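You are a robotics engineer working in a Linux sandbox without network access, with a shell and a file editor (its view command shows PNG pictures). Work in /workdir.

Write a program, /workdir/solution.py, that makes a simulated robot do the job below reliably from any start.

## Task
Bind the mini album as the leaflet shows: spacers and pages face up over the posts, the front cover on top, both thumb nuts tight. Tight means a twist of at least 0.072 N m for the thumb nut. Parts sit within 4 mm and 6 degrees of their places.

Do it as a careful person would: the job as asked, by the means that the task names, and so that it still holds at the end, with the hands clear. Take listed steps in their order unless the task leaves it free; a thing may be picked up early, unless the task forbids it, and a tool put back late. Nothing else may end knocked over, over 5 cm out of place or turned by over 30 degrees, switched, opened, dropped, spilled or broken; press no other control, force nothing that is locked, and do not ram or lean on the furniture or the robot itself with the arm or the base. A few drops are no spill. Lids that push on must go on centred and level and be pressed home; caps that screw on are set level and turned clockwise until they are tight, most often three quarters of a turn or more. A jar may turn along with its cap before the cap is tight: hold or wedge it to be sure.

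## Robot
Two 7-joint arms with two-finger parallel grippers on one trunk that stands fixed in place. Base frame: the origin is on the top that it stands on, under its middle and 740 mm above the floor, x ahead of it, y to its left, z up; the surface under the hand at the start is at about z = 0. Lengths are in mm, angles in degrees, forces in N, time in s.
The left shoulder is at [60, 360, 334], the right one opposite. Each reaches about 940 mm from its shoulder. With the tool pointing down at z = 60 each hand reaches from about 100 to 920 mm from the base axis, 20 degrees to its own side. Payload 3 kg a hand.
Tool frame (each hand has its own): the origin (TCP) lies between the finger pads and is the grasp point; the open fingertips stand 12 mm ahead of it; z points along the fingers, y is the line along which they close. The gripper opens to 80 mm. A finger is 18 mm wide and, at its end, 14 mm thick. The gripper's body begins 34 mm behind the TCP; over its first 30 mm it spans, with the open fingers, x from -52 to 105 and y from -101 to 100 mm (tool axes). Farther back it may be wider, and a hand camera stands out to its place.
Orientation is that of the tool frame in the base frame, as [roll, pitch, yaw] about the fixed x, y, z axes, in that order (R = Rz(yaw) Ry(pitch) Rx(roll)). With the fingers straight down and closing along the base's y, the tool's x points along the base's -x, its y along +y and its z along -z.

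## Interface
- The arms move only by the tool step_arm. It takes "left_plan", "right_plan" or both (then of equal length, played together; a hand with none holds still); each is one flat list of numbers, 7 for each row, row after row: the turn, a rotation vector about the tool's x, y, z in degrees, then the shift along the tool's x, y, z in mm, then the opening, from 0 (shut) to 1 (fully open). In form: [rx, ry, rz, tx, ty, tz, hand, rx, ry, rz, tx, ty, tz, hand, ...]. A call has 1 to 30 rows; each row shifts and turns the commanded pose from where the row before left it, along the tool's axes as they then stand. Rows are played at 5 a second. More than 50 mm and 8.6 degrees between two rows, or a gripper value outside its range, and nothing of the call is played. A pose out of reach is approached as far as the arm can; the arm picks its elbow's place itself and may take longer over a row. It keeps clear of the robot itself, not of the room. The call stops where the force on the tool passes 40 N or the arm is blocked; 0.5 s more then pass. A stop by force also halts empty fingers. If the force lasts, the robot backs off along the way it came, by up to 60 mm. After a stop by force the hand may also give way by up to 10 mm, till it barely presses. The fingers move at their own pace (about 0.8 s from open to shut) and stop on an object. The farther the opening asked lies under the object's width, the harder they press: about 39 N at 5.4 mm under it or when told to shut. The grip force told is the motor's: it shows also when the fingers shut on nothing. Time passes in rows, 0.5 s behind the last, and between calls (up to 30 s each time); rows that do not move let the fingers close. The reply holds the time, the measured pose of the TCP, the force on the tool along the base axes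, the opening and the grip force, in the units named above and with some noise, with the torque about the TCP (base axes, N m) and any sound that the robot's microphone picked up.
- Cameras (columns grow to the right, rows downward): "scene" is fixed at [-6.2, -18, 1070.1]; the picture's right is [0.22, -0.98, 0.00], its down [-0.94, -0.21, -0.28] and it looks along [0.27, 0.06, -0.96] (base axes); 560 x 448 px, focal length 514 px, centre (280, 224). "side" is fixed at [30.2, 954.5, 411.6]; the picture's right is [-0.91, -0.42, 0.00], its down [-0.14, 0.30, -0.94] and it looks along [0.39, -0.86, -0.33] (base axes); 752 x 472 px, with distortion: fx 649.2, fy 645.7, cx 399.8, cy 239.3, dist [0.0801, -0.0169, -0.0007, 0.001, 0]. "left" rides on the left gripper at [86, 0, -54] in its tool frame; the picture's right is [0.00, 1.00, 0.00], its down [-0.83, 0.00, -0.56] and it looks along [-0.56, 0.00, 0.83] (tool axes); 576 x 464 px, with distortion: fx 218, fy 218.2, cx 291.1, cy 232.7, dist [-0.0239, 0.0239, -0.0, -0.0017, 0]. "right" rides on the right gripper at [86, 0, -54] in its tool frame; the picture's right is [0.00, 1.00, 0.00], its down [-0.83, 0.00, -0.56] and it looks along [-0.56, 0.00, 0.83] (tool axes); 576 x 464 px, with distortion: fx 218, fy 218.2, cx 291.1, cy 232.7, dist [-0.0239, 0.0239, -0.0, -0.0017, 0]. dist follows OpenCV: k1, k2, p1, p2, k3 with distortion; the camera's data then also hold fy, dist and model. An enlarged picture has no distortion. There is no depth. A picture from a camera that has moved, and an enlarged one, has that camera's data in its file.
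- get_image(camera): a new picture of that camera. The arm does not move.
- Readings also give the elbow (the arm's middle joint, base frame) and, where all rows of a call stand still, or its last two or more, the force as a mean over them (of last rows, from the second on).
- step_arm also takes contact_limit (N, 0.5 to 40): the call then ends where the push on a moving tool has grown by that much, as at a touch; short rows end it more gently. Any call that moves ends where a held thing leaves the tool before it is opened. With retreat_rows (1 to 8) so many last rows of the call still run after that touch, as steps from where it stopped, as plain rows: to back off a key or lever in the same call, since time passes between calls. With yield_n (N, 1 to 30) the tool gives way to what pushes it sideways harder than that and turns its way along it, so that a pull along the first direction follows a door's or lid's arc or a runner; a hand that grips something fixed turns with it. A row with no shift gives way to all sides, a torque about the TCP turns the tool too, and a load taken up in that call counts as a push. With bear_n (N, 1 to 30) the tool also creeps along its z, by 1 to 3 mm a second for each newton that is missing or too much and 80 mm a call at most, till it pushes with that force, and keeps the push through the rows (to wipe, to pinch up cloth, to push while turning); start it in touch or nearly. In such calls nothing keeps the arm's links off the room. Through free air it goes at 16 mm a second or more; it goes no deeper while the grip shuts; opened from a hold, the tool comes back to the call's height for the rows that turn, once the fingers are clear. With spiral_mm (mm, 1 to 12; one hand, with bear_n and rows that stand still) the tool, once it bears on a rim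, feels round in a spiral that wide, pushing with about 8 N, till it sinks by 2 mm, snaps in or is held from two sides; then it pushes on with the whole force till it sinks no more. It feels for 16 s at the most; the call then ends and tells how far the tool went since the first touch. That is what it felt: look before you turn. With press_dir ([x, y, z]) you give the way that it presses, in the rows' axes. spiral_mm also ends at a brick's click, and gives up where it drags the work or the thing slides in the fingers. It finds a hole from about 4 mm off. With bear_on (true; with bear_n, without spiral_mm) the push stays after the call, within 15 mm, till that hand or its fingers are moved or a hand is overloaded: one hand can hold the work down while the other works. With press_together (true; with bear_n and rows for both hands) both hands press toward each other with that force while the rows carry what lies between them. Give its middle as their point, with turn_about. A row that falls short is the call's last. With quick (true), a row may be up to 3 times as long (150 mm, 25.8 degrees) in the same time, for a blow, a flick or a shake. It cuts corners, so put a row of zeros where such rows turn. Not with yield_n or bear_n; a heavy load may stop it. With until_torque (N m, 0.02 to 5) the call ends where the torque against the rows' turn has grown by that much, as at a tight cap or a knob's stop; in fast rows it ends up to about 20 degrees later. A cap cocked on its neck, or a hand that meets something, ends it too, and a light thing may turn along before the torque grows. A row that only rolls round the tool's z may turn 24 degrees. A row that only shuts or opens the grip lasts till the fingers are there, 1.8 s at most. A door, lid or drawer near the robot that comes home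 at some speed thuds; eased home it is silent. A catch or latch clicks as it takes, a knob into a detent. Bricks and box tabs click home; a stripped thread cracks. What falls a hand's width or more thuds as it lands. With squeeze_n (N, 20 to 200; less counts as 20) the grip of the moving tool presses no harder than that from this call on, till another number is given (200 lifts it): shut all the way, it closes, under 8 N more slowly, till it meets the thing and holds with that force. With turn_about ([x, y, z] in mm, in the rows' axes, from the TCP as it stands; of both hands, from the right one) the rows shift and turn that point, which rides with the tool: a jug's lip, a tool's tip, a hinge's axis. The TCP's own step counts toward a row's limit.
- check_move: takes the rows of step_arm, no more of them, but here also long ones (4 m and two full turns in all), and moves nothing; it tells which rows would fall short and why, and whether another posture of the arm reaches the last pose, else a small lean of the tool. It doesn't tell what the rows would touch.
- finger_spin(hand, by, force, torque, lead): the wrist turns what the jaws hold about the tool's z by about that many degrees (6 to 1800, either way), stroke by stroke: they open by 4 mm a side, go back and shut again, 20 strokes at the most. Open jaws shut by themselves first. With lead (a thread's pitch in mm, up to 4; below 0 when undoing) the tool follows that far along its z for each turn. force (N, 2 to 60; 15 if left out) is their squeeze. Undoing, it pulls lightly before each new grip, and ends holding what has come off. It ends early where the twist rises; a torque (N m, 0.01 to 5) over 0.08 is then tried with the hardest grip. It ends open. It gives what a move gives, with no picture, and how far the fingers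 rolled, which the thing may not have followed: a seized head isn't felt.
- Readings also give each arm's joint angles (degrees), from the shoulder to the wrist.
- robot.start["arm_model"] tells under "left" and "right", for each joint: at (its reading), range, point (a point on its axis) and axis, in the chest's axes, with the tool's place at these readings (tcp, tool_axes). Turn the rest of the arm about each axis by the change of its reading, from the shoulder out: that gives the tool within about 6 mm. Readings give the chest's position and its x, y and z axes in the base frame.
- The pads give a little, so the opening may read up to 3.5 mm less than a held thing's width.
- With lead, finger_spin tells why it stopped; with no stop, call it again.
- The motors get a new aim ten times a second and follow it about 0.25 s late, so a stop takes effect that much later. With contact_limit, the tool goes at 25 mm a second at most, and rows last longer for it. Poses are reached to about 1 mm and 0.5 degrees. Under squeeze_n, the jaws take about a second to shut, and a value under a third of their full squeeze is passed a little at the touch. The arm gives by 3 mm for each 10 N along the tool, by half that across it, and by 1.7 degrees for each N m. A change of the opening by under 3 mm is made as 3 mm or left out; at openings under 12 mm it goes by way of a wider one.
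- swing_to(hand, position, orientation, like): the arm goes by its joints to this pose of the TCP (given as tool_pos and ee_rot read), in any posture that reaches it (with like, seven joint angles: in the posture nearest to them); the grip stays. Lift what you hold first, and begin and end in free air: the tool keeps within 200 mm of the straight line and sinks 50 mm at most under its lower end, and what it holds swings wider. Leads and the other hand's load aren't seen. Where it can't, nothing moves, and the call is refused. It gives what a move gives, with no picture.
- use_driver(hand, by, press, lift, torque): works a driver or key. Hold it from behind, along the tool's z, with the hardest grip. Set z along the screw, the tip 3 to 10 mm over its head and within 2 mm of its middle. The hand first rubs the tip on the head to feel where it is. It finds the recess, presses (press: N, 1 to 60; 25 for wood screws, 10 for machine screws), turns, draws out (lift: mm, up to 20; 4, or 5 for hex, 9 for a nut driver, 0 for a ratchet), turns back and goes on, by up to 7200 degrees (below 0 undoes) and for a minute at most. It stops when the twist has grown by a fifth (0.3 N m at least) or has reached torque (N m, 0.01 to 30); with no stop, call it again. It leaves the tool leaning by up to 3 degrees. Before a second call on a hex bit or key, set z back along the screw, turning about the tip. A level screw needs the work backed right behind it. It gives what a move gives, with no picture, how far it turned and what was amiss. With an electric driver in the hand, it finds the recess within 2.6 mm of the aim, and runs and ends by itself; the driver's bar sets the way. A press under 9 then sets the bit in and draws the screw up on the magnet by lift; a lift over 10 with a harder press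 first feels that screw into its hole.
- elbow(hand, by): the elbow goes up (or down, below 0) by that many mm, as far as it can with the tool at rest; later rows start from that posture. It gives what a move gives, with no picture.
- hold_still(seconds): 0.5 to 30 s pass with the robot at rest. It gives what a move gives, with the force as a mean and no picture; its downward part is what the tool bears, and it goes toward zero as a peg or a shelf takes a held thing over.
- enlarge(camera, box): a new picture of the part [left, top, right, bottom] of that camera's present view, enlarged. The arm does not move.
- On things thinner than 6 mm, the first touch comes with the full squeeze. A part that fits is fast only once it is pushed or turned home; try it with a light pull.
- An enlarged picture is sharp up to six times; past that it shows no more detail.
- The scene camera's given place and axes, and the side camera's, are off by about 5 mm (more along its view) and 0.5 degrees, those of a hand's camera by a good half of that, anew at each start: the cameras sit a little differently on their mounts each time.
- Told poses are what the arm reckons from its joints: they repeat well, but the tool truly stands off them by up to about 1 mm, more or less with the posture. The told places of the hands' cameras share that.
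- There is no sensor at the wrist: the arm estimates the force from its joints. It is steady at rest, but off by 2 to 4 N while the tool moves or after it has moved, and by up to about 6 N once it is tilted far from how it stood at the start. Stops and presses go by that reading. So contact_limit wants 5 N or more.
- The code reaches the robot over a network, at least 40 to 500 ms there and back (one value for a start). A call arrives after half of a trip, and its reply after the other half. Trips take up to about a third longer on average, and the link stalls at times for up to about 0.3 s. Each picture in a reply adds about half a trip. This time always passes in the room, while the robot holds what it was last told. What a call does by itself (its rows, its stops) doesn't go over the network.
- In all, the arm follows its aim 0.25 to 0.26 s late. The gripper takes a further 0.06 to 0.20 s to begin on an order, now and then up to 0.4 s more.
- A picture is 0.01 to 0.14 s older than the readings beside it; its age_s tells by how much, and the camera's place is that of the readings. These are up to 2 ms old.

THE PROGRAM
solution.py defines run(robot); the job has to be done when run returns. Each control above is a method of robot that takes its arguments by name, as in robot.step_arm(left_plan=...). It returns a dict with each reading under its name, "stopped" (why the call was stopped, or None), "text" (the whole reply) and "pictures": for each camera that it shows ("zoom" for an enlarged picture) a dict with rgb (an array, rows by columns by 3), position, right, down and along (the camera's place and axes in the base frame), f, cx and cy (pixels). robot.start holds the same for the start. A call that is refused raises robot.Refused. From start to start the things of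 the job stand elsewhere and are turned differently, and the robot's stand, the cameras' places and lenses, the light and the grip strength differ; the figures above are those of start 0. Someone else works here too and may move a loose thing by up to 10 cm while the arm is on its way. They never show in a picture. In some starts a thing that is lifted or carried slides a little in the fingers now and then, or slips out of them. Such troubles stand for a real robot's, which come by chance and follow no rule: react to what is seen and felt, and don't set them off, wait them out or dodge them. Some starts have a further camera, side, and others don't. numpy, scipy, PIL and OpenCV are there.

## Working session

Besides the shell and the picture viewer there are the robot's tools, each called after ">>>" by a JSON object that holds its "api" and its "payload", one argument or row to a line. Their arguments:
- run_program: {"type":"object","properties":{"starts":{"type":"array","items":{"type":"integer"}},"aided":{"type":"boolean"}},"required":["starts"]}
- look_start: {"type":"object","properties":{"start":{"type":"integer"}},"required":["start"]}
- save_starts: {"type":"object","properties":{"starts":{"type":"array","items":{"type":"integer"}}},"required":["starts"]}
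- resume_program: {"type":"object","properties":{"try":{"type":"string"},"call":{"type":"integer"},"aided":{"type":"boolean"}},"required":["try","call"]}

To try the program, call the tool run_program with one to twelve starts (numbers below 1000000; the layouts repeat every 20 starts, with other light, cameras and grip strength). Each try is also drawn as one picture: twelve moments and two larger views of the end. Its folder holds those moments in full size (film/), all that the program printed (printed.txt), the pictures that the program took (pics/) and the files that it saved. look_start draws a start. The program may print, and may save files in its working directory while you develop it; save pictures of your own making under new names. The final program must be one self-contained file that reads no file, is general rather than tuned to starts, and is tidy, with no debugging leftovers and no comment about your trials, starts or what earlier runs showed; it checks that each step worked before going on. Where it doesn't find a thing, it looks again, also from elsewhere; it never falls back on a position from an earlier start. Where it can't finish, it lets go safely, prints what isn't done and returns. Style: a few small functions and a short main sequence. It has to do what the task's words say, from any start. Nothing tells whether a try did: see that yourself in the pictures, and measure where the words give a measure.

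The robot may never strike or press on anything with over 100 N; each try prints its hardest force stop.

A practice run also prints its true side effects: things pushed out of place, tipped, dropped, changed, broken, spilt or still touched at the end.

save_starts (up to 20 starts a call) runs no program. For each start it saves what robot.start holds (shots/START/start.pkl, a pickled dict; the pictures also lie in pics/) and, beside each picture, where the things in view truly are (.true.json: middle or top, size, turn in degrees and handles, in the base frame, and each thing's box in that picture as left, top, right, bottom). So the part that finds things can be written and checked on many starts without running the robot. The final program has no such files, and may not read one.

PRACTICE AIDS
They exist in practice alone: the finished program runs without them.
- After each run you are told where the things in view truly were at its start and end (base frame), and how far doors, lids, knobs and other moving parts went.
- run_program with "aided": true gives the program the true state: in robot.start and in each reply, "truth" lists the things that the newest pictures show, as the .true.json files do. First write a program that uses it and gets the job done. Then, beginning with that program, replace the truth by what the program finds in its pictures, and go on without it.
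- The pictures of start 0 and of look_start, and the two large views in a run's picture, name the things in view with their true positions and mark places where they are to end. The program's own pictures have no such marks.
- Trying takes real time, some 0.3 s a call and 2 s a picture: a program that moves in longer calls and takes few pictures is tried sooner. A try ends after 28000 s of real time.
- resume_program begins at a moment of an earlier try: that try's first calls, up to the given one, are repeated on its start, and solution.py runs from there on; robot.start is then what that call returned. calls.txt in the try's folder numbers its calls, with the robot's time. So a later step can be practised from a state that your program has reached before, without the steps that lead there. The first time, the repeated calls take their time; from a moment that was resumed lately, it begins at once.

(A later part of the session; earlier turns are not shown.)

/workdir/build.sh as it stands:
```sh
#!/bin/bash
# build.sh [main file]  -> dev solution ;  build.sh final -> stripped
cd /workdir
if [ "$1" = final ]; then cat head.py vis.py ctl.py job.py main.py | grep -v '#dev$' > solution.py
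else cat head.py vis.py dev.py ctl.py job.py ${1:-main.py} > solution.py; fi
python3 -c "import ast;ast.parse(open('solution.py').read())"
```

```bash
cd /workdir && cat ctl.py dev.py && cat ev.sh lg.sh mkres.py ed.py
```

```text
# ---------------------------------------------------------------- moving

TIP = 12.0


class Trouble(Exception):
    """A step did not go as it should."""


class AlbumLost(Trouble):
    """The album is not where it was last seen."""


def tool(position, heading, pitch=0.0):
    """A downward tool pose, its camera toward `heading` and raised by `pitch`."""
    return level(*position, heading) @ nudge([0, 0, 0, 180, 0, 0]) @ nudge([0, 0, 0, 0, pitch, 0])


def heading_of(T):
    return np.degrees(np.arctan2(T[0, 1], -T[1, 1]))


def gripper_blocks(half):
    """The corners of the body, the pads and the knuckles of a gripper that is open by so much to each side."""
    pad = np.array([(x, half + y, z) for x in (-9.5, 9.5) for y in (0, 14) for z in (11.5, -9)])
    knuckle = np.array([(x, half + y, -8) for x in (-10, 10) for y in (4, 16)]
                       + [(x, y, -34) for x in (-13, 13) for y in (15 + 0.4 * half, 35 + 0.75 * half)])
    return [[(x, y, -34) for x in (19, -300) for y in (-200, 200)], pad, knuckle, pad * [1, -1, 1], knuckle * [1, -1, 1]]


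def near(A, B, distance):
    miss = np.linalg.inv(A) @ B
    return np.linalg.norm(miss[:3, 3]) < distance and np.trace(miss[:3, :3]) > 2.998


class Link:
    """The robot and its newest readings."""

    def __init__(self, robot):
        self.robot, self.state = robot, robot.start
        self.n = 0  #dev

    def call(self, control, **arguments):
        try:
            reply = getattr(self.robot, control)(**arguments)
        except self.robot.Refused as refusal:
            raise Trouble(f"{control} was refused: {refusal}")
        if "left_tool_pos" in reply:
            self.state = reply
        logcall(self, control, arguments, reply)  #dev
        return reply


class Hand:
    def __init__(self, link, name):
        self.link, self.name, self.side = link, name, 1 if name == "left" else -1
        self.aim, self.opening = self.pose, min(1.0, self["width"] / 80)
        self.lens, self.fix = View(link.state["pictures"][name]), np.eye(4)
        self.mount = np.linalg.inv(self.pose) @ self.lens.told
        self.held = None  # the pose, in the tool, of the part that it carries

    def __getitem__(self, reading):
        return self.link.state[self.name + "_" + reading]

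    @property
    def pose(self):
        return frame(self["tool_pos"], Rotation.from_euler("xyz", self["ee_rot"], degrees=True).as_matrix())

    @property
    def grips(self):
        return self["finger_force"] > 5 and self["width"] > 4

    def bearing(self, T):
        return np.degrees(np.arctan2(T[1, 3] - 360 * self.side, T[0, 3] - 60))

    def wrist_at(self, T):
        """The last joint's angle in a usual posture at this pose."""
        return wrap(self.side * (heading_of(T) - 180 - self.bearing(T)) + 45) - 45

    def cramped(self, T):
        """Whether the wrist comes so near the shoulder at this pose that the elbow has to swing out sideways."""
        way = [60, 360 * self.side, 334] - apply(T, [0, 0, -207])
        along = way @ T[:3, 2]
        return np.hypot(np.sqrt(way @ way - along ** 2) - 88, along) < 205

    def line(self, start, goal, step, degrees=8):
        """Poses along a straight line, turning the way round that the wrist allows."""
        turn = wrap(heading_of(goal) - heading_of(start))
        if abs(turn) > 20:
            wrist = self["joint angles"][6] + self.side * (turn - wrap(self.bearing(goal) - self.bearing(start)))
            turn += 360 * self.side * round((self.wrist_at(goal) - wrist) / 360)
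        lean = Rotation.from_matrix((level(0, 0, 0, turn) @ start)[:3, :3].T @ goal[:3, :3]).as_rotvec(degrees=True)
        shift = goal[:3, 3] - start[:3, 3]
        count = int(max(1, np.ceil(np.linalg.norm(shift) / step), np.ceil((abs(turn) + np.linalg.norm(lean)) / degrees)))
        return [frame(start[:3, 3] + s * shift, (level(0, 0, 0, s * turn) @ start @ nudge([0, 0, 0, *(s * lean)]))[:3, :3])
                for s in np.arange(1, count + 1) / count]

    def plan(self, poses):
        rows = [np.linalg.inv(a) @ b for a, b in zip([self.aim] + poses, poses)]
        return {self.name + "_plan": [float(x) for row in rows for x in (
            *Rotation.from_matrix(row[:3, :3]).as_rotvec(degrees=True), *row[:3, 3], self.opening)]}

    def follow(self, poses, **options):
        """Plays the poses; tells whether they ran to their end."""
        for i in range(0, len(poses), 30):
            if self.link.call("step_arm", **self.plan(poses[i:i + 30]), **options)["stopped"]:
                self.aim = self.pose
                return False
            self.aim = poses[i:i + 30][-1]
        return True

    def must(self, ran):
        if not ran:
            raise Trouble(f"the {self.name} hand was stopped: {self.link.state['stopped']}")

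    def move(self, goal, step=40.0, width=None):
        """Moves through free air in a straight line."""
        self.opening = self.opening if width is None else width / 80
        for _ in range(2):
            self.must(self.follow(self.line(self.aim, goal, step) + [goal] * 3))
            if near(goal, self.pose, 4):
                return
            self.aim = self.pose
        raise Trouble(f"the {self.name} hand cannot reach {np.round(goal[:3, 3])}")

    def touch(self, goal, step=2.0, limit=7):
        """Moves gently until it meets something; tells whether it got all the way."""
        return self.follow(self.line(self.aim, goal, step) + [goal], contact_limit=limit)

    def lower(self, goal):
        """Goes gently down to a pose, or to what is in the way."""
        if self.touch(goal, 4) and abs(goal[2, 3] - self.pose[2, 3]) > 0.7:
            self.touch(raised(goal, goal[2, 3] - self.pose[2, 3]))

    def approach(self, goal, point=(0, 0, 0), within=0.35):
        """Comes straight down on a pose, again and again, till the joints' friction leaves a point of the tool true."""
        offset = np.zeros(3)
        for _ in range(4):
            end = frame(offset) @ goal
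            self.must(self.follow(self.line(self.aim, raised(end, 12), 20) + [raised(end, h) for h in (12, 10, 8, 6, 4, 2, 0, 0)]))
            miss = apply(goal, point) - apply(self.pose, point)
            note('  approach miss', miss)  #dev
            if np.hypot(*miss[:2]) < within and abs(miss[2]) < 0.7:
                break
            offset = np.clip(offset + 0.7 * miss, -3, 3)

    def feel_in(self):
        """Bears down, feels round in a small spiral till what it holds sinks, and eases off; returns the lowest pose."""
        down = [float(x) for x in -self.aim[2, :3]]
        self.follow([self.aim] * 3, bear_n=8, spiral_mm=3, press_dir=down)
        lowest = self.pose
        self.follow([raised(self.aim, 3)] * 4)
        self.aim = self.pose
        return lowest

    def spin(self, torque, lead):
        """Screws down what is between the fingers for a while; tells how far they rolled, and whether it got tight."""
        reply = self.link.call("finger_spin", hand=self.name, by=1800, force=15, torque=torque, lead=lead)
        self.aim, self.opening = self.pose, min(1.0, self["width"] / 80)
        tight = "twist" in (reply["stopped"] or "")
        self.must(tight or not reply["stopped"])
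        return reply["fingers rolled"], tight

    def grip(self, width, squeeze=25):
        self.opening = width / 80
        self.follow([self.aim], squeeze_n=squeeze)

    def release(self):
        self.grip(min(80, self["width"] + 13))
        self.held = None

    def way(self, goal, height):
        """The corners of a path up to a safe height, across and down."""
        return [raised(T, max(0.0, height - T[2, 3])) for T in (self.aim, goal)] + [goal]

    def travel(self, goal, height, width=None):
        """Goes up, across and down; an elbow that has sunk sideways is raised half way, to stay clear of the trunk."""
        up, across, down = self.way(goal, height)
        if not near(up, self.aim, 2):
            self.move(up, 20)
        if abs(np.sin(np.radians(self["joint angles"][2]))) > 0.45 and apart(up, across) > 150:
            poses = self.line(up, across, 40)
            self.move(poses[len(poses) // 2])
            self.link.call("elbow", hand=self.name, by=200)
        self.move(across, width=width)
        if not near(down, self.aim, 2):
            self.move(down, 20)

    def straighten(self):
        """Brings the arm back to its usual posture, high up in free air."""
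        if max(abs(self["joint angles"][2]), abs(self["joint angles"][4])) > 10:
            self.link.call("swing_to", hand=self.name, position=self["tool_pos"], orientation=self["ee_rot"],
                           like=[-21, -35, 0, 150, 0, 65, -10])
            self.aim = self.pose

    def reaches(self, goal, height):
        """Whether the hand can travel to a pose, with some room to spare toward its own shoulder."""
        corners = [self.aim] + self.way(goal, height) + [frame(-6 * level(0, 0, 0, self.bearing(goal))[:3, 0]) @ goal]
        poses = [T for a, b in zip(corners, corners[1:]) for T in self.line(a, b, 120, 25)]
        return "every row is in reach" in self.link.call("check_move", **self.plan(poses))["text"]

    def look(self, pose, half, margin=0.0, between_fingers=False):
        """A picture of the hand's camera, enlarged on a rectangle about a pose, as a rule with the gripper blanked out."""
        corners = [[x * (half[0] + margin), y * (half[1] + margin), 0] for x in (-1, 1) for y in (-1, 1)]
        px = self.lens.project(apply(pose, corners), self.pose @ self.mount @ self.fix)
        size = np.array(self.lens.rgb.shape[1::-1])
        low = np.clip(px.min(0), 0, size - 100)
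        window = [int(b) for b in (*low, *np.clip(px.max(0), low + 80, size))]
        view = View(self.link.call("enlarge", camera=self.name, box=window)["pictures"]["zoom"], self.fix)
        for block in () if between_fingers else gripper_blocks(self["width"] / 2):
            view.hide(apply(self.pose, block))
        return view
import pickle as _p, time as _t  #dev
_LOG = []  #dev
def note(*a):  #dev
    def f(x):  #dev
        if isinstance(x, np.ndarray) and x.shape == (4, 4): return '[%.1f %.1f %.1f y%.1f t%.1f]' % (*x[:3, 3], yaw_of(x), tilt_of(x))  #dev
        if isinstance(x, (float, np.floating)): return '%.2f' % x  #dev
        if isinstance(x, np.ndarray): return str(np.round(x, 2).tolist())  #dev
        return str(x)  #dev
    if not _LOG: _LOG.append(open('log.txt', 'w'))  #dev
    print(*map(f, a), file=_LOG[0], flush=True)  #dev
def logcall(self, control, arguments, reply):  #dev
    self.n += 1  #dev
    h = 'left' if 'left_plan' in arguments or arguments.get('hand') == 'left' or arguments.get('camera') == 'left' else 'right'  #dev
    extra = [l for l in reply['text'].split('\n') if not l.startswith(('left_', 'right_', 'chest', 'time')) and 'joints allow' not in l and 'of its own' not in l]  #dev
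    note('#%d' % self.n, control, h[0].upper(), {k: v for k, v in arguments.items() if k not in ('left_plan', 'right_plan', 'hand', 'camera', 'box', 'like', 'position', 'orientation')} or '', *([reply[h + k] for k in ('_tool_pos', '_force', '_width', '_finger_force')] + [reply[h + '_ft_torque'][2], [round(a) for a in reply[h + '_joint angles']]] if h + '_tool_pos' in reply and control not in ('enlarge', 'get_image', 'check_move') else []), *extra)  #dev
    if 'truth' in reply and reply['pictures']: self.truth = reply['truth']  #dev
    for p in reply.get('pictures', {}).values(): cv2.imwrite('c%03d.jpg' % self.n, p['rgb'][:, :, ::-1], [1, 95]); _p.dump({k: v for k, v in p.items() if k != 'rgb'}, open('c%03d.pkl' % self.n, 'wb'))  #dev
def keep(job, label):  #dev
    d = {k: v for k, v in job.__dict__.items() if k not in ('link', 'left', 'right', 'hand', 'missed')}; d['handname'] = job.hand.name  #dev
    hands = [dict(aim=h.aim, opening=h.opening, fix=h.fix, mount=h.mount, lens={k: v for k, v in h.lens.picture.items() if k != 'rgb'}) for h in (job.left, job.right)]  #dev
    _p.dump((job.link.n, d, hands), open('state_%03d.pkl' % job.link.n, 'wb'))  #dev
    note('=====', label, 'call', job.link.n)  #dev
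def restore(robot, blob):  #dev
    n, d, hands = _p.loads(bytes.fromhex(blob))  #dev
    job = Job.__new__(Job); job.__dict__.update(d); job.link = Link(robot); job.link.n = n  #dev
    if 'left_tool_pos' not in robot.start: job.link.call('hold_still', seconds=0.5)  #dev
    job.link.state = dict(job.link.state, pictures={k: dict(h['lens'], rgb=np.zeros((464, 576, 3), np.uint8)) for k, h in zip(('left', 'right'), hands)})  #dev
    job.left, job.right = Hand(job.link, 'left'), Hand(job.link, 'right')  #dev
    for h, s in zip((job.left, job.right), hands): h.aim, h.opening, h.fix, h.mount = s['aim'], s['opening'], s['fix'], s['mount']  #dev
    job.hand = job.right if d.get('handname') == 'right' else job.left; job.missed = Counter()  #dev
    return job  #dev
#!/bin/bash
# ev.sh run pattern nth before after width : log lines round the nth match
n=$(grep -n -- "$2" runs/$1/log.txt | sed -n "${3:-1}p" | cut -d: -f1)
sed -n "$((n-${4:-10}>0?n-${4:-10}:1)),$((n+${5:-5}))p" runs/$1/log.txt | grep -v "enlarge\|every row" | sed 's/; the commanded pose.*//; s/{.bear_n.*}/SPIRAL/; s/step_arm //; s/ (\(left\|right\) hand)//; s/\] [-0-9.]* \[[-0-9, ]*\]/]/; s/0 [-0-9.]* \[[-0-9, ]*\]//; s/{.contact_limit.: 7}/T/; s/{.squeeze_n.: 25}/G/; s/the force on the tool changed.*/touch/' | cut -c1-${6:-170}
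#!/bin/bash
# lg.sh run nlines : compact tail of log
tail -${2:-30} runs/$1/log.txt | sed 's/; the commanded pose.*//; s/{.bear_n.*}/SPIRAL/; s/step_arm //; s/ (\(left\|right\) hand)//; s/\] [-0-9.]* \[[-0-9, ]*\]/]/' | cut -c1-${3:-190}
#!/usr/bin/env python3
# mkres.py run call body.py : builds solution.py whose run() restores the Job and calls go(job) of body.py
import sys,os
blob=open('runs/%s/state_%03d.pkl'%(sys.argv[1],int(sys.argv[2])),'rb').read().hex()
open('_res.py','w').write('\n\n'+open(sys.argv[3]).read()+'\n\nBLOB=%r\ndef run(robot):\n    go(restore(robot, BLOB))\n'%blob)
os.system('./build.sh _res.py')
import re
class Ed:
    def __init__(s,f): s.f=f; s.s=open(f).read()
    def rep(s,a,b):
        assert s.s.count(a)==1,(s.s.count(a),a)
        s.s=s.s.replace(a,b); s.save()
    def method(s,name,new):
        i=s.s.index('    def %s('%name)
        m=re.search(r'\n\n(    (def |# ---|@)|\n)',s.s[i:])
        j=i+m.start()+1 if m else len(s.s)
        s.s=s.s[:i]+new.lstrip('\n')+s.s[j:]; s.save()
    def func(s,name,new):
        i=s.s.index('\ndef %s('%name)+1
        m=re.search(r'\n\n\n',s.s[i:])
        j=i+m.start()+1 if m else len(s.s)
        s.s=s.s[:i]+new.lstrip('\n')+s.s[j:]; s.save()
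    def save(s): open(s.f,'w').write(s.s)
```

```bash
cd /workdir && ./build.sh
```

```text
(no output)
```

>>> {"api": "run_program", "payload": {
  "starts": [0,8,9,15,2,3]
}}

```text
start 0: the program ran to its end; ended at 781 s after 371 calls; force stops 0; side effects: none; picture: runs/032_start0/film.png
truly, at the start (base frame, mm): album back cover middle [359.0, 105.0, 18.0], turned 173.0 degrees; spacer strip middle [221.0, -115.0, 16.0], turned -80.0 degrees; pink album page middle [365.0, 336.0, 17.0], turned -85.0 degrees; spacer strip middle [230.0, -164.0, 16.0], turned -80.0 degrees; yellow album page middle [331.0, -160.0, 17.0], turned -80.0 degrees; spacer strip middle [239.0, -213.0, 16.0], turned -80.0 degrees; green album page middle [457.0, 420.0, 17.0], turned -85.0 degrees; spacer strip middle [247.0, -262.0, 16.0], turned -80.0 degrees; blue album page middle [261.0, 372.0, 17.0], turned -85.0 degrees; spacer strip middle [256.0, -312.0, 16.0], turned -80.0 degrees; album front cover middle [432.0, -159.0, 16.0], turned -80.0 degrees; thumb nut middle [353.0, -284.0, 12.0], turned 100.0 degrees; thumb nut middle [412.0, -274.0, 12.0], turned 100.0 degrees; mini album leaflet middle [650.0, 108.0, 133.0], turned -90.0 degrees; mini album parts board middle [339.0, -206.0, 7.0], turned -80.0 degrees; mini album parts board middle [360.0, 385.0, 7.0], turned -85.0 degrees
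truly, at the end (base frame, mm): album back cover middle [336.0, 95.0, 18.0], turned -92.0 degrees; spacer strip middle [337.0, 144.0, 4.0], turned -92.0 degrees; pink album page middle [335.0, 91.0, 8.0], turned -92.0 degrees; spacer strip middle [337.0, 143.0, 9.0], turned -92.0 degrees; yellow album page middle [336.0, 90.0, 13.0], turned -92.0 degrees; spacer strip middle [337.0, 143.0, 14.0], turned -92.0 degrees; green album page middle [335.0, 91.0, 18.0], turned -92.0 degrees; spacer strip middle [338.0, 144.0, 19.0], turned -92.0 degrees; blue album page middle [295.0, 432.0, 13.0], turned -69.0 degrees; spacer strip middle [256.0, -312.0, 16.0], turned -80.0 degrees; album front cover middle [432.0, -159.0, 16.0], turned -80.0 degrees; thumb nut middle [353.0, -284.0, 12.0], turned 100.0 degrees; thumb nut middle [412.0, -274.0, 12.0], turned 100.0 degrees; mini album parts board middle [339.0, -206.0, 7.0], turned -80.0 degrees; mini album parts board middle [360.0, 385.0, 7.0], turned -85.0 degrees
Trying again: the right hand was stopped: stopped in row 4 (right hand): the held thing left the tool; the commanded pose is now the measured one.
Trying again: the yellow part is not seen in the fingers.
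Trying again: the fingers missed the blue part.
Trying again: the fingers missed the blue part.
Trying again: the fingers missed the blue part.
Trying again: the blue part is not where it was.
Trying again: the fingers missed the blue part.
Trying again: the fingers missed the blue part.
Not done: the fingers missed the blue part. Not on the posts: blue, spacer, front, nut, nut. The nuts are not both tight.

start 8: the program ran to its end; ended at 1217 s after 439 calls; force stops 0; side effects: none; picture: runs/032_start8/film.png
truly, at the start (base frame, mm): album back cover middle [297.0, 144.0, 18.0], turned -123.0 degrees; spacer strip middle [194.0, -80.0, 16.0], turned -92.0 degrees; pink album page middle [309.0, 339.0, 17.0], turned -91.0 degrees; spacer strip middle [192.0, -130.0, 16.0], turned -92.0 degrees; yellow album page middle [292.0, -147.0, 17.0], turned -92.0 degrees; spacer strip middle [191.0, -180.0, 16.0], turned -92.0 degrees; green album page middle [410.0, 412.0, 17.0], turned -91.0 degrees; spacer strip middle [189.0, -230.0, 16.0], turned -92.0 degrees; blue album page middle [209.0, 386.0, 17.0], turned -91.0 degrees; spacer strip middle [188.0, -280.0, 16.0], turned -92.0 degrees; album front cover middle [391.0, -166.0, 16.0], turned -92.0 degrees; thumb nut middle [288.0, -273.0, 12.0], turned 88.0 degrees; thumb nut middle [348.0, -275.0, 12.0], turned 88.0 degrees; mini album leaflet middle [583.0, 115.0, 133.0], turned -91.0 degrees; mini album parts board middle [309.0, 388.0, 7.0], turned -91.0 degrees
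truly, at the end (base frame, mm): album back cover middle [332.0, -27.0, 18.0], turned -1.0 degrees; spacer strip middle [283.0, -26.0, 4.0], turned 0.0 degrees; pink album page middle [336.0, -27.0, 8.0], turned -1.0 degrees; spacer strip middle [283.0, -26.0, 9.0], turned 0.0 degrees; yellow album page middle [336.0, -26.0, 13.0], turned 0.0 degrees; spacer strip middle [283.0, -26.0, 14.0], turned 0.0 degrees; green album page middle [336.0, -27.0, 18.0], turned 0.0 degrees; spacer strip middle [283.0, -26.0, 19.0], turned 0.0 degrees; blue album page middle [336.0, -27.0, 23.0], turned 0.0 degrees; spacer strip middle [283.0, -26.0, 24.0], turned 0.0 degrees; album front cover middle [332.0, -27.0, 27.0], turned 0.0 degrees; thumb nut middle [283.0, -6.0, 34.0], turned 69.0 degrees; thumb nut middle [282.0, -46.0, 34.0], turned 66.0 degrees; mini album parts board middle [291.0, -199.0, 7.0], turned -92.0 degrees; mini album parts board middle [309.0, 388.0, 7.0], turned -91.0 degrees
Trying again: the left hand was stopped: stopped in row 4 (left hand): the held thing left the tool; the commanded pose is now the measured one.
Trying again: the nut is not seen on its post.
The album is bound.

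start 9: the program ran to its end; ended at 614 s after 287 calls; force stops 0; side effects: none; picture: runs/032_start9/film.png
truly, at the start (base frame, mm): album back cover middle [388.0, 68.0, 18.0], turned 44.0 degrees; spacer strip middle [230.0, -82.0, 16.0], turned -93.0 degrees; pink album page middle [311.0, 297.0, 17.0], turned -91.0 degrees; spacer strip middle [227.0, -132.0, 16.0], turned -93.0 degrees; yellow album page middle [326.0, -152.0, 17.0], turned -93.0 degrees; spacer strip middle [224.0, -182.0, 16.0], turned -93.0 degrees; green album page middle [412.0, 371.0, 17.0], turned -91.0 degrees; spacer strip middle [221.0, -232.0, 16.0], turned -93.0 degrees; blue album page middle [212.0, 344.0, 17.0], turned -91.0 degrees; spacer strip middle [218.0, -282.0, 16.0], turned -93.0 degrees; album front cover middle [425.0, -173.0, 16.0], turned -93.0 degrees; thumb nut middle [319.0, -277.0, 12.0], turned 87.0 degrees; thumb nut middle [379.0, -281.0, 12.0], turned 87.0 degrees; mini album leaflet middle [643.0, 27.0, 133.0], turned -88.0 degrees; mini album parts board middle [323.0, -198.0, 7.0], turned -93.0 degrees
truly, at the end (base frame, mm): album back cover middle [338.0, 85.0, 18.0], turned -89.0 degrees; spacer strip middle [338.0, 134.0, 4.0], turned -90.0 degrees; pink album page middle [339.0, 82.0, 8.0], turned -89.0 degrees; spacer strip middle [338.0, 134.0, 9.0], turned -89.0 degrees; yellow album page middle [339.0, 82.0, 13.0], turned -90.0 degrees; spacer strip middle [338.0, 135.0, 14.0], turned -90.0 degrees; green album page middle [338.0, 82.0, 18.0], turned -89.0 degrees; spacer strip middle [338.0, 135.0, 19.0], turned -89.0 degrees; blue album page middle [337.0, 82.0, 23.0], turned -90.0 degrees; spacer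 strip middle [281.0, -131.0, 8.0], turned 19.0 degrees; album front cover middle [425.0, -173.0, 16.0], turned -93.0 degrees; thumb nut middle [319.0, -277.0, 12.0], turned 87.0 degrees; thumb nut middle [379.0, -281.0, 12.0], turned 87.0 degrees; mini album parts board middle [323.0, -198.0, 7.0], turned -93.0 degrees; mini album parts board middle [312.0, 346.0, 7.0], turned -91.0 degrees
Trying again: the right hand cannot reach [391. 135.  91.].
Trying again: the right hand was stopped: stopped in row 4 (right hand): the held thing left the tool; the commanded pose is now the measured one.
Trying again: the right hand cannot reach [365. 135. 101.].
Trying again: the right hand cannot reach [365. 135. 101.].
Trying again: the right hand cannot reach [365. 135. 101.].
Trying again: the right hand cannot reach [365. 135. 101.].
Not done: the right hand cannot reach [365. 135. 101.]. Not on the posts: spacer, front, nut, nut. The nuts are not both tight.

start 15: the program ran to its end; ended at 1227 s after 387 calls; force stops 0; side effects: none; picture: runs/032_start15/film.png
truly, at the start (base frame, mm): album back cover middle [389.0, 122.0, 18.0], turned -159.0 degrees; spacer strip middle [236.0, -51.0, 16.0], turned -97.0 degrees; pink album page middle [310.0, 323.0, 17.0], turned -91.0 degrees; spacer strip middle [229.0, -101.0, 16.0], turned -97.0 degrees; yellow album page middle [327.0, -127.0, 17.0], turned -97.0 degrees; spacer strip middle [223.0, -150.0, 16.0], turned -97.0 degrees; green album page middle [411.0, 396.0, 17.0], turned -91.0 degrees; spacer strip middle [216.0, -200.0, 16.0], turned -97.0 degrees; blue album page middle [211.0, 370.0, 17.0], turned -91.0 degrees; spacer strip middle [210.0, -249.0, 16.0], turned -97.0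 degrees; album front cover middle [424.0, -156.0, 16.0], turned -97.0 degrees; thumb nut middle [310.0, -252.0, 12.0], turned 83.0 degrees; thumb nut middle [377.0, -247.0, 12.0], turned -148.0 degrees; mini album leaflet middle [626.0, 127.0, 133.0], turned -87.0 degrees; mini album parts board middle [321.0, -173.0, 7.0], turned -97.0 degrees; mini album parts board middle [311.0, 372.0, 7.0], turned -91.0 degrees
truly, at the end (base frame, mm): album back cover middle [334.0, 0.0, 18.0], turned -5.0 degrees; spacer strip middle [286.0, 4.0, 4.0], turned -6.0 degrees; pink album page middle [338.0, -1.0, 8.0], turned -6.0 degrees; spacer strip middle [285.0, 4.0, 9.0], turned -6.0 degrees; yellow album page middle [338.0, 0.0, 13.0], turned -5.0 degrees; spacer strip middle [285.0, 4.0, 14.0], turned -6.0 degrees; green album page middle [338.0, -1.0, 18.0], turned -6.0 degrees; spacer strip middle [285.0, 4.0, 19.0], turned -5.0 degrees; blue album page middle [338.0, -1.0, 23.0], turned -6.0 degrees; spacer strip middle [285.0, 4.0, 24.0], turned -5.0 degrees; album front cover middle [334.0, -1.0, 27.0], turned -6.0 degrees; thumb nut middle [284.0, -15.0, 34.0], turned 57.0 degrees; thumb nut middle [287.0, 24.0, 34.0], turned -170.0 degrees; mini album parts board middle [321.0, -173.0, 7.0], turned -97.0 degrees; mini album parts board middle [311.0, 372.0, 7.0], turned -91.0 degrees
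The album is bound.

start 2: the program ran to its end; ended at 572 s after 281 calls; force stops 0; side effects: album spacer4 is still touched; picture: runs/032_start2/film.png
truly, at the start (base frame, mm): album back cover middle [392.0, 136.0, 18.0], turned 49.0 degrees; spacer strip middle [229.0, -73.0, 16.0], turned -92.0 degrees; pink album page middle [369.0, 345.0, 17.0], turned -88.0 degrees; spacer strip middle [227.0, -123.0, 16.0], turned -92.0 degrees; yellow album page middle [327.0, -141.0, 17.0], turned -92.0 degrees; spacer strip middle [225.0, -173.0, 16.0], turned -92.0 degrees; green album page middle [466.0, 424.0, 17.0], turned -88.0 degrees; spacer strip middle [223.0, -223.0, 16.0], turned -92.0 degrees; blue album page middle [267.0, 386.0, 17.0], turned -88.0 degrees; spacer strip middle [221.0, -273.0, 16.0], turned -92.0 degrees; album front cover middle [426.0, -161.0, 16.0], turned -92.0 degrees; thumb nut middle [321.0, -267.0, 12.0], turned 88.0 degrees; thumb nut middle [398.0, -264.0, 12.0], turned 101.0 degrees; mini album leaflet middle [643.0, 96.0, 133.0], turned -91.0 degrees; mini album parts board middle [367.0, 394.0, 7.0], turned -88.0 degrees; mini album parts board middle [325.0, -187.0, 7.0], turned -92.0 degrees
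truly, at the end (base frame, mm): album back cover middle [335.0, 116.0, 18.0], turned -90.0 degrees; spacer strip middle [335.0, 164.0, 4.0], turned -89.0 degrees; pink album page middle [336.0, 112.0, 8.0], turned -88.0 degrees; spacer strip middle [334.0, 165.0, 9.0], turned -88.0 degrees; yellow album page middle [336.0, 112.0, 13.0], turned -88.0 degrees; spacer strip middle [335.0, 165.0, 14.0], turned -90.0 degrees; green album page middle [336.0, 112.0, 18.0], turned -88.0 degrees; spacer strip middle [335.0, 165.0, 19.0], turned -88.0 degrees; blue album page middle [336.0, 112.0, 23.0], turned -88.0 degrees; spacer strip middle [298.0, -295.0, 190.0], turned -19.0 degrees; album front cover middle [426.0, -161.0, 16.0], turned -92.0 degrees; thumb nut middle [321.0, -267.0, 12.0], turned 88.0 degrees; thumb nut middle [398.0, -264.0, 12.0], turned 101.0 degrees; mini album parts board middle [325.0, -187.0, 7.0], turned -92.0 degrees; mini album parts board middle [367.0, 394.0, 7.0], turned -88.0 degrees
Trying again: the right hand cannot reach [389. 167.  91.].
Trying again: the right hand cannot reach [ 214. -276.   75.].
Trying again: the right hand cannot reach [ 214. -276.   75.].
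Trying again: the right hand cannot reach [ 214. -276.   75.].
Trying again: the right hand cannot reach [ 214. -276.   75.].
Trying again: the right hand cannot reach [ 214. -276.   75.].
Not done: the right hand cannot reach [ 214. -276.   75.]. Not on the posts: spacer, front, nut, nut. The nuts are not both tight.
While clearing the hands: the right hand cannot reach [ 214. -276.   75.].
While clearing the hands: the right hand was stopped: stopped in row 12 (right hand): the arm was blocked (forearm on something outside); the commanded pose is now the measured one.

start 3: the program ran to its end; ended at 1270 s after 519 calls; force stops 0; side effects: none; picture: runs/032_start3/film.png
truly, at the start (base frame, mm): album back cover middle [351.0, 61.0, 18.0], turned 68.0 degrees; spacer strip middle [263.0, -129.0, 16.0], turned -87.0 degrees; pink album page middle [324.0, 267.0, 17.0], turned -79.0 degrees; spacer strip middle [266.0, -179.0, 16.0], turned -87.0 degrees; yellow album page middle [366.0, -188.0, 17.0], turned -87.0 degrees; spacer strip middle [268.0, -229.0, 16.0], turned -87.0 degrees; green album page middle [408.0, 359.0, 17.0], turned -79.0 degrees; spacer strip middle [270.0, -279.0, 16.0], turned -87.0 degrees; blue album page middle [217.0, 292.0, 17.0], turned -79.0 degrees; spacer strip middle [272.0, -329.0, 16.0], turned -87.0 degrees; album front cover middle [467.0, -200.0, 16.0], turned -87.0 degrees; thumb nut middle [372.0, -314.0, 12.0], turned 93.0 degrees; thumb nut middle [444.0, -326.0, 12.0], turned 1.0 degrees; mini album leaflet middle [642.0, 41.0, 133.0], turned -89.0 degrees; mini album parts board middle [368.0, -234.0, 7.0], turned -87.0 degrees; mini album parts board middle [315.0, 315.0, 7.0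], turned -79.0 degrees
truly, at the end (base frame, mm): album back cover middle [337.0, -61.0, 18.0], turned 8.0 degrees; spacer strip middle [289.0, -67.0, 4.0], turned 8.0 degrees; pink album page middle [341.0, -60.0, 8.0], turned 8.0 degrees; spacer strip middle [288.0, -68.0, 9.0], turned 8.0 degrees; yellow album page middle [341.0, -60.0, 13.0], turned 8.0 degrees; spacer strip middle [288.0, -67.0, 14.0], turned 8.0 degrees; green album page middle [341.0, -60.0, 18.0], turned 8.0 degrees; spacer strip middle [288.0, -67.0, 19.0], turned 8.0 degrees; blue album page middle [340.0, -59.0, 23.0], turned 9.0 degrees; spacer strip middle [288.0, -67.0, 24.0], turned 9.0 degrees; album front cover middle [337.0, -60.0, 27.0], turned 9.0 degrees; thumb nut middle [372.0, -313.0, 13.0], turned 87.0 degrees; thumb nut middle [445.0, -329.0, 12.0], turned 1.0 degrees; mini album parts board middle [368.0, -238.0, 7.0], turned -87.0 degrees; mini album parts board middle [315.0, 315.0, 7.0], turned -79.0 degrees
Trying again: the left hand was stopped: stopped in row 5 (left hand): the held thing left the tool; the commanded pose is now the measured one.
Trying again: the right hand was stopped: stopped in row 3 (right hand): the held thing left the tool; the commanded pose is now the measured one.
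Trying again: the nut does not go onto its post.
Trying again: the nut part is not where it was.
Trying again: the nut does not go onto its post.
Trying again: the nut does not go onto its post.
Trying again: the nut does not go onto its post.
Not done: the nut does not go onto its post. Not on the posts: nut, nut. The nuts are not both tight.
```

```bash
cd /workdir && grep -n "=====\|!!!!!\|  grip" runs/032_start9/log.txt | tail -22; n=$(grep -n "===== spacer" runs/032_start9/log.txt | sed -n 5p | cut -d: -f1); sed -n "$((n-3)),$((n+42))p" runs/032_start9/log.txt | grep -v "enlarge" | sed 's/; the commanded pose.*//; s/step_arm //' | cut -c1-260
```

```text
99:  grip Grip(hand='left', x=30, y=0, heading=180, pitch=0, width=58, play=18, depth=np.float64(7.0))
132:===== spacer call 84
138:  grip Grip(hand='right', x=0, y=0, heading=90, pitch=35, width=18, play=18, depth=np.float64(8.0))
172:===== yellow call 109
177:  grip Grip(hand='left', x=-15, y=0, heading=180, pitch=0, width=58, play=18, depth=np.float64(7.0))
213:===== spacer call 134
219:  grip Grip(hand='right', x=0, y=0, heading=90, pitch=35, width=18, play=18, depth=np.float64(8.0))
251:===== green call 157
256:  grip Grip(hand='left', x=-15, y=0, heading=180, pitch=0, width=58, play=18, depth=np.float64(7.0))
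293:===== spacer call 180
300:  grip Grip(hand='right', x=0, y=0, heading=90, pitch=35, width=18, play=18, depth=np.float64(8.0))
331:===== blue call 204
337:  grip Grip(hand='left', x=33.0, y=0, heading=-90, pitch=42, width=32.0, play=8, depth=3)
356:  grip Grip(hand='left', x=30, y=0, heading=180, pitch=0, width=58, play=18, depth=np.float64(6.0))
387:===== spacer call 242
394:  grip Grip(hand='right', x=0, y=0, heading=90, pitch=35, width=18, play=18, depth=np.float64(5.2))
407:!!!!! the right hand cannot reach [391. 135.  91.]
412:!!!!! the right hand was stopped: stopped in row 4 (right hand): the held thing left the tool; the commanded pose is now the measured one
419:!!!!! the right hand cannot reach [365. 135. 101.]
423:!!!!! the right hand cannot reach [365. 135. 101.]
427:!!!!! the right hand cannot reach [365. 135. 101.]
431:!!!!! the right hand cannot reach [365. 135. 101.]
   locate blue None colour 0.92 agree 0.92 [336.2 86.2 23.9 y-89.6 t0.0]
  seated [0.5 -0.9 0.3 y0.4 t0.0]
  posts 0.95 [0.3 0.6 0.0 y0.1 t0.0] album [336.9 85.9 0.6 y-89.5 t0.0]
===== spacer call 242
#243 L  [337.3, 55.3, 119.2] [-0.3, -0.4, -2.0] 70.10 0.10 0.03 [121, 8, -70, 154, 20, 25, -56]
#244 L  [384.3, 309.2, 279.5] [-0.5, -1.1, -1.9] 70.10 0.00 0.10 [56, -50, -46, 159, -37, 67, 12]
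#245 elbow L {'by': 200} [384.4, 309.2, 279.4] [-0.3, -0.2, -1.5] 70.10 0.10 0.09 [19, -37, -11, 161, -8, 56, -12] left hand out of reach, approached as far as the arm can: row 1
#246 L  [419.9, 499.7, 399.3] [-0.3, -0.4, -2.1] 70.10 0.10 0.14 [-1, -33, -17, 139, -9, 73, 7]
#247 swing_to L  [419.6, 499.2, 399.3] [-1.4, -0.4, -1.0] 70.10 0.10 0.10 [-23, -31, 1, 139, 1, 72, -2]
#248 check_move R  every row is in reach
  grip Grip(hand='right', x=0, y=0, heading=90, pitch=35, width=18, play=18, depth=np.float64(5.2))
#249 R  [219.2, -282.5, 75.4] [-0.2, -0.1, 0.3] 36.20 0.00 0.18 [86, -14, -78, 173, -7, 45, 22]
#250 R  [219.2, -282.5, 72.3] [0.8, -0.7, 1.4] 36.20 0.00 0.24 [89, -13, -80, 173, -5, 44, 20]
   locate spacer None colour 0.94 agree 0.97 [219.2 -282.2 17.4 y86.3 t0.0]
#252 R {'contact_limit': 7} [218.6, -282.9, 28.7] [-0.9, 0.7, 1.0] 36.20 0.00 0.40 [132, -18, -128, 171, -14, 34, 26]
#253 R {'contact_limit': 7} [218.3, -281.7, 26.9] [0.9, 0.8, 1.2] 36.20 0.10 0.31 [133, -19, -129, 171, -15, 33, 26]
#254 R {'squeeze_n': 25} [218.5, -282.4, 27.2] [-0.1, 0.6, 1.8] 17.30 25.10 0.30 [133, -19, -129, 171, -15, 33, 26]
#255 R  [219.0, -282.5, 66.6] [0.1, 0.1, 2.7] 17.30 26.10 0.10 [121, 8, -98, 172, 29, 47, -3]
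#256 R  [319.0, -39.0, 81.1] [0.2, 0.3, 1.3] 17.30 25.10 0.23 [156, -42, -118, 136, -17, 53, 56]
#257 elbow R {'by': 200} [319.1, -39.2, 81.2] [0.6, -0.7, -0.1] 17.30 26.20 0.14 [163, -34, -124, 136, -7, 51, 48] right hand out of reach, approached as far as the arm can: row 1
#258 R  [374.9, 96.0, 89.7] [0.8, 0.1, 0.2] 17.30 26.10 0.30 [164, -96, -94, 102, -62, 90, 86] right hand out of reach, approached as far as the arm can: row 4 (row 4: joint 1 at its end (1 is at the shoulder); short by 5.0 mm and 0.0 degrees)
#259 R  [375.2, 97.0, 89.7] [1.6, 0.2, 3.0] 17.30 26.10 0.21 [164, -99, -93, 102, -64, 92, 86] right hand out of reach, approached as far as the arm can: row 1 (row 1: joint 1, 2 at its end (1 is at the shoulder); short by 20.0 mm and 0.0 degrees)
!!!!! the right hand cannot reach [391. 135.  91.]
#260 check_move R  right hand would fall short: row 7, 8, 9, 10, 11 (row 7: the arm would meet the robot's body; short by 19.0 mm and 8.0 degrees; no clear posture reaches the last pose from here; it does with the tool turned by [-17.0, 22.0, -12.0] degrees ab
#261 R  [293.6, -100.9, 81.2] [1.8, -1.9, 0.0] 17.30 25.40 0.21 [153, -78, -98, 139, -77, 109, 19]
#262 elbow R {'by': 200} [293.6, -100.9, 81.2] [0.4, -0.8, -0.9] 17.30 26.20 0.31 [163, -40, -110, 142, -57, 77, 8] right hand out of reach, approached as far as the arm can: row 1
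#263 R  [268.4, -161.1, 78.8] [-0.5, -1.5, -1.5] 0.00 19.40 0.30 [148, -36, -98, 159, -75, 73, -5] stopped in row 4 (right hand): the held thing left the tool
!!!!! the right hand was stopped: stopped in row 4 (right hand): the held thing left the tool
#264 R  [267.9, -161.4, 89.9] [1.1, -2.7, -2.8] 0.00 18.80 0.12 [144, -35, -94, 160, -73, 73, -6]
#265 R  [268.0, -161.5, 99.9] [2.0, -2.2, -0.8] 0.00 18.90 0.18 [141, -35, -90, 160, -72, 74, -8]
#266 R  [319.5, -4.9, 100.4] [-0.5, -1.9, -0.3] 0.00 19.00 0.32 [164, -60, -106, 124, -53, 84, 36]
#267 elbow R {'by': 200} [319.5, -4.9, 100.4] [-0.5, -1.9, -0.4] 0.00 19.40 0.32 [164, -60, -106, 124, -53, 84, 36] right hand out of reach, approached as far as the arm can: row 1
#268 R  [345.1, 71.8, 100.6] [0.7, -0.2, -0.2] 79.50 0.10 0.24 [164, -99, -89, 111, -75, 101, 73] right hand out of reach, approached as far as the arm can: row 5 (row 5: joint 1, 2 at its end (1 is at the shoulder); short by 11.0 mm and 3.0 degrees)
#269 R  [346.2, 73.6, 100.7] [0.3, -0.2, 1.2] 79.50 0.10 0.29 [164, -95, -92, 111, -72, 98, 73] right hand out of reach, approached as far as the arm can: row 1 (row 1: joint 1 at its end (1 is at the shoulder); short by 15.0 mm and 5.0 degrees)
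!!!!! the right hand cannot reach [365. 135. 101.]
#270 R  [346.3, 73.5, 100.7] [0.2, 0.1, 1.2] 79.50 0.10 0.30 [164, -95, -92, 111, -72, 98, 73]
#271 R  [347.4, 74.6, 100.6] [1.6, -0.2, 0.3] 79.50 0.10 0.12 [164, -95, -92, 111, -72, 98, 73] right hand out of reach, approached as far as the arm can: row 1 (row 1: joint 1 at its end (1 is at the shoulder); short by 14.0 mm and 5.0 degrees)
#272 R  [347.9, 76.6, 100.4] [1.1, 1.0, 0.4] 79.50 0.10 0.34 [164, -99, -90, 110, -75, 100, 75] right hand out of reach, approached as far as the arm can: row 1 (row 1: joint 1, 2 at its end (1 is at the shoulder); short by 14.0 mm and 5.0 degrees)
!!!!! the right hand cannot reach [365. 135. 101.]
#273 R  [347.8, 76.6, 100.4] [1.4, 0.9, 0.5] 79.50 0.00 0.32 [164, -99, -90, 110, -75, 100, 75]
#274 R  [350.0, 81.7, 100.4] [0.0, -0.5, -0.7] 79.50 0.00 0.19 [164, -99, -90, 111, -76, 99, 77] right hand out of reach, approached as far as the arm can: row 1 (row 1: joint 1, 2 at its end (1 is at the shoulder); short by 10.0 mm and 3.0 degrees)
#275 R  [351.4, 85.2, 100.3] [2.0, -0.6, 0.4] 79.50 0.00 0.16 [164, -96, -91, 110, -74, 96, 78] right hand out of reach, approached as far as the arm can: row 1 (row 1: joint 1 at its end (1 is at the shoulder); short by 15.0 mm and 5.0 degrees)
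!!!!! the right hand cannot reach [365. 135. 101.]
#276 R  [351.4, 85.2, 100.4] [2.0, -0.5, 0.3] 79.50 0.10 0.18 [164, -96, -91, 110, -74, 96, 78]
#277 R  [351.2, 85.8, 100.3] [1.3, -1.6, 0.3] 79.50 0.10 0.15 [164, -99, -90, 110, -75, 98, 79] right hand out of reach, approached as far as the arm can: row 1 (row 1: joint 1, 2 at its end (1 is at the shoulder); short by 16.0 mm and 5.0 degrees)
```

```bash
cd /workdir && n=$(grep -n "===== spacer" runs/032_start2/log.txt | sed -n 5p | cut -d: -f1); sed -n "$((n-1)),$((n+40))p" runs/032_start2/log.txt | grep -v "enlarge" | sed 's/; the commanded pose.*//; s/step_arm //' | cut -c1-260
```

```text
  posts 0.96 [-0.0 0.5 0.0 y-0.9 t0.0] album [334.9 117.2 0.2 y-89.1 t0.0]
===== spacer call 241
#242 L  [335.1, 132.7, 119.2] [-0.9, 0.7, -0.3] 70.00 0.10 0.08 [8, -6, 34, 164, 9, 21, -55]
#243 L  [383.7, 341.5, 279.1] [-0.5, -0.7, 0.1] 70.00 0.00 0.14 [-14, -39, 18, 162, 13, 57, -34]
#244 elbow L {'by': 200} [384.1, 341.7, 279.2] [-0.2, -1.3, 0.0] 70.00 0.00 0.11 [-2, -38, 6, 162, 4, 56, -27] left hand out of reach, approached as far as the arm can: row 1
#245 L  [421.1, 498.8, 399.3] [-1.1, 0.5, 1.1] 70.00 0.00 0.06 [-22, -31, 1, 139, 0, 72, -1]
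#246 check_move R  every row is in reach
  grip Grip(hand='right', x=0, y=0, heading=90, pitch=35, width=18, play=18, depth=np.float64(5.2))
#247 R  [214.1, -275.7, 75.3] [0.4, -0.1, 2.3] 36.20 0.00 0.03 [90, -20, -85, 173, -17, 46, 30]
#248 R  [214.1, -275.6, 72.3] [0.1, 0.1, 2.7] 36.20 0.00 -0.02 [93, -19, -87, 173, -16, 45, 29]
   locate spacer 0 colour 0.93 agree 0.97 [221.6 -273.4 16.2 y87.5 t0.0]
#250 R {'contact_limit': 7} [221.8, -272.4, 26.1] [0.6, 0.8, 2.5] 36.20 0.10 0.04 [129, -23, -126, 169, -23, 36, 33]
#251 R {'squeeze_n': 25} [221.8, -272.5, 26.1] [0.7, 0.9, 2.7] 17.20 23.80 0.06 [129, -23, -126, 169, -23, 35, 33]
#252 R  [221.6, -272.8, 66.0] [0.0, 1.0, 2.0] 17.20 23.80 -0.21 [101, -16, -93, 172, -10, 43, 25]
#253 R  [319.0, -15.3, 80.5] [0.1, 0.3, 2.2] 17.20 24.10 -0.10 [158, -46, -118, 132, -20, 54, 59]
#254 elbow R {'by': 200} [319.1, -15.4, 80.4] [-0.3, 0.5, 1.9] 17.20 23.40 -0.08 [162, -42, -120, 133, -15, 53, 55] right hand out of reach, approached as far as the arm can: row 1
#255 R  [362.7, 99.0, 86.8] [-0.7, 1.1, 1.6] 17.20 23.80 0.12 [164, -99, -94, 104, -64, 90, 87] right hand out of reach, approached as far as the arm can: row 4 (row 4: joint 1, 2 at its end (1 is at the shoulder); short by 35.0 mm and 0.0 degrees)
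#256 R  [363.8, 98.9, 88.0] [0.0, 0.5, 1.1] 17.20 23.60 0.08 [164, -99, -94, 103, -64, 90, 87] right hand out of reach, approached as far as the arm can: row 1 (row 1: joint 1, 2 at its end (1 is at the shoulder); short by 36.0 mm and 1.0 degrees)
!!!!! the right hand cannot reach [389. 167.  91.]
#257 check_move R  right hand would fall short: row 7, 8, 9, 10, 11 (row 7: the arm would meet the robot's body; short by 17.0 mm and 7.0 degrees; no clear posture reaches the last pose from here; it does with the tool turned by [1.0, 30.0, 0.0] degrees about 
#258 R  [284.6, -96.5, 80.4] [-1.5, -1.9, 1.3] 17.20 23.90 -0.03 [154, -79, -98, 139, -77, 110, 20]
#259 elbow R {'by': 200} [284.6, -96.4, 80.4] [-2.1, -1.7, -0.1] 17.20 23.90 0.00 [164, -43, -109, 141, -58, 80, 10] right hand out of reach, approached as far as the arm can: row 1
#260 R  [256.4, -165.2, 78.2] [-0.7, -1.9, -0.6] 17.20 23.70 -0.10 [147, -36, -96, 162, -77, 73, -6] right hand out of reach, approached as far as the arm can: row 5 (row 5: the arm would meet the robot's body; short by 13.0 mm and 6.0 degrees)
#261 R  [256.5, -165.2, 78.2] [-0.5, -2.0, -0.8] 17.20 23.70 -0.11 [147, -36, -96, 162, -77, 73, -6] right hand out of reach, approached as far as the arm can: row 1 (row 1: the arm would meet the robot's body; short by 17.0 mm and 8.0 degrees)
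!!!!! the right hand cannot reach [ 214. -276.   75.]
#262 check_move R  right hand would fall short: row 2, 3, 4, 5, 6 (row 2: the arm would meet the robot's body; short by 40.0 mm and 18.0 degrees; no clear posture reaches the last pose from here; it does with the tool turned by [-17.0, 22.0, -12.0] degrees abo
#263 R  [256.5, -165.2, 78.2] [-0.5, -2.0, -0.8] 17.20 23.50 -0.14 [147, -36, -96, 162, -77, 73, -6] right hand out of reach, approached as far as the arm can: row 1 (row 1: the arm would meet the robot's body; short by 17.0 mm and 8.0 degrees)
#264 R  [256.5, -165.2, 78.2] [-0.5, -2.0, -0.7] 17.20 24.10 -0.14 [147, -36, -96, 162, -77, 73, -6] right hand out of reach, approached as far as the arm can: row 1 (row 1: the arm would meet the robot's body; short by 17.0 mm and 8.0 degrees)
!!!!! the right hand cannot reach [ 214. -276.   75.]
#265 check_move R  right hand would fall short: row 2, 3, 4, 5, 6 (row 2: the arm would meet the robot's body; short by 40.0 mm and 18.0 degrees; no clear posture reaches the last pose from here; it does with the tool turned by [-17.0, 22.0, -12.0] degrees abo
#266 R  [256.5, -165.2, 78.2] [-0.6, -1.9, -0.7] 17.20 23.90 -0.12 [147, -36, -96, 162, -77, 73, -6] right hand out of reach, approached as far as the arm can: row 1 (row 1: the arm would meet the robot's body; short by 17.0 mm and 8.0 degrees)
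#267 R  [256.5, -165.2, 78.2] [-0.5, -2.0, -0.7] 17.20 23.60 -0.12 [147, -36, -96, 162, -77, 73, -6] right hand out of reach, approached as far as the arm can: row 1 (row 1: the arm would meet the robot's body; short by 17.0 mm and 8.0 degrees)
!!!!! the right hand cannot reach [ 214. -276.   75.]
#268 check_move R  right hand would fall short: row 2, 3, 4, 5, 6 (row 2: the arm would meet the robot's body; short by 40.0 mm and 18.0 degrees; no clear posture reaches the last pose from here; it does with the tool turned by [-17.0, 22.0, -12.0] degrees abo
#269 R  [256.5, -165.2, 78.2] [-0.4, -1.9, -0.8] 17.20 23.90 -0.12 [147, -36, -96, 162, -77, 73, -6] right hand out of reach, approached as far as the arm can: row 1 (row 1: the arm would meet the robot's body; short by 17.0 mm and 8.0 degrees)
#270 R  [256.5, -165.2, 78.2] [-0.5, -1.9, -0.7] 17.20 24.40 -0.12 [147, -36, -96, 162, -77, 73, -6] right hand out of reach, approached as far as the arm can: row 1 (row 1: the arm would meet the robot's body; short by 17.0 mm and 8.0 degrees)
!!!!! the right hand cannot reach [ 214. -276.   75.]
#271 check_move R  right hand would fall short: row 2, 3, 4, 5, 6 (row 2: the arm would meet the robot's body; short by 40.0 mm and 18.0 degrees; no clear posture reaches the last pose from here; it does with the tool turned by [-17.0, 22.0, -12.0] degrees abo
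#272 R  [256.5, -165.1, 78.2] [-0.5, -1.9, -0.7] 17.20 23.70 -0.16 [147, -36, -96, 162, -77, 73, -6] right hand out of reach, approached as far as the arm can: row 1 (row 1: the arm would meet the robot's body; short by 17.0 mm and 8.0 degrees)
#273 R  [256.5, -165.2, 78.2] [-0.5, -1.8, -0.8] 17.20 24.10 -0.13 [147, -36, -96, 162, -77, 73, -6] right hand out of reach, approached as far as the arm can: row 1 (row 1: the arm would meet the robot's body; short by 17.0 mm and 8.0 degrees)
!!!!! the right hand cannot reach [ 214. -276.   75.]
```

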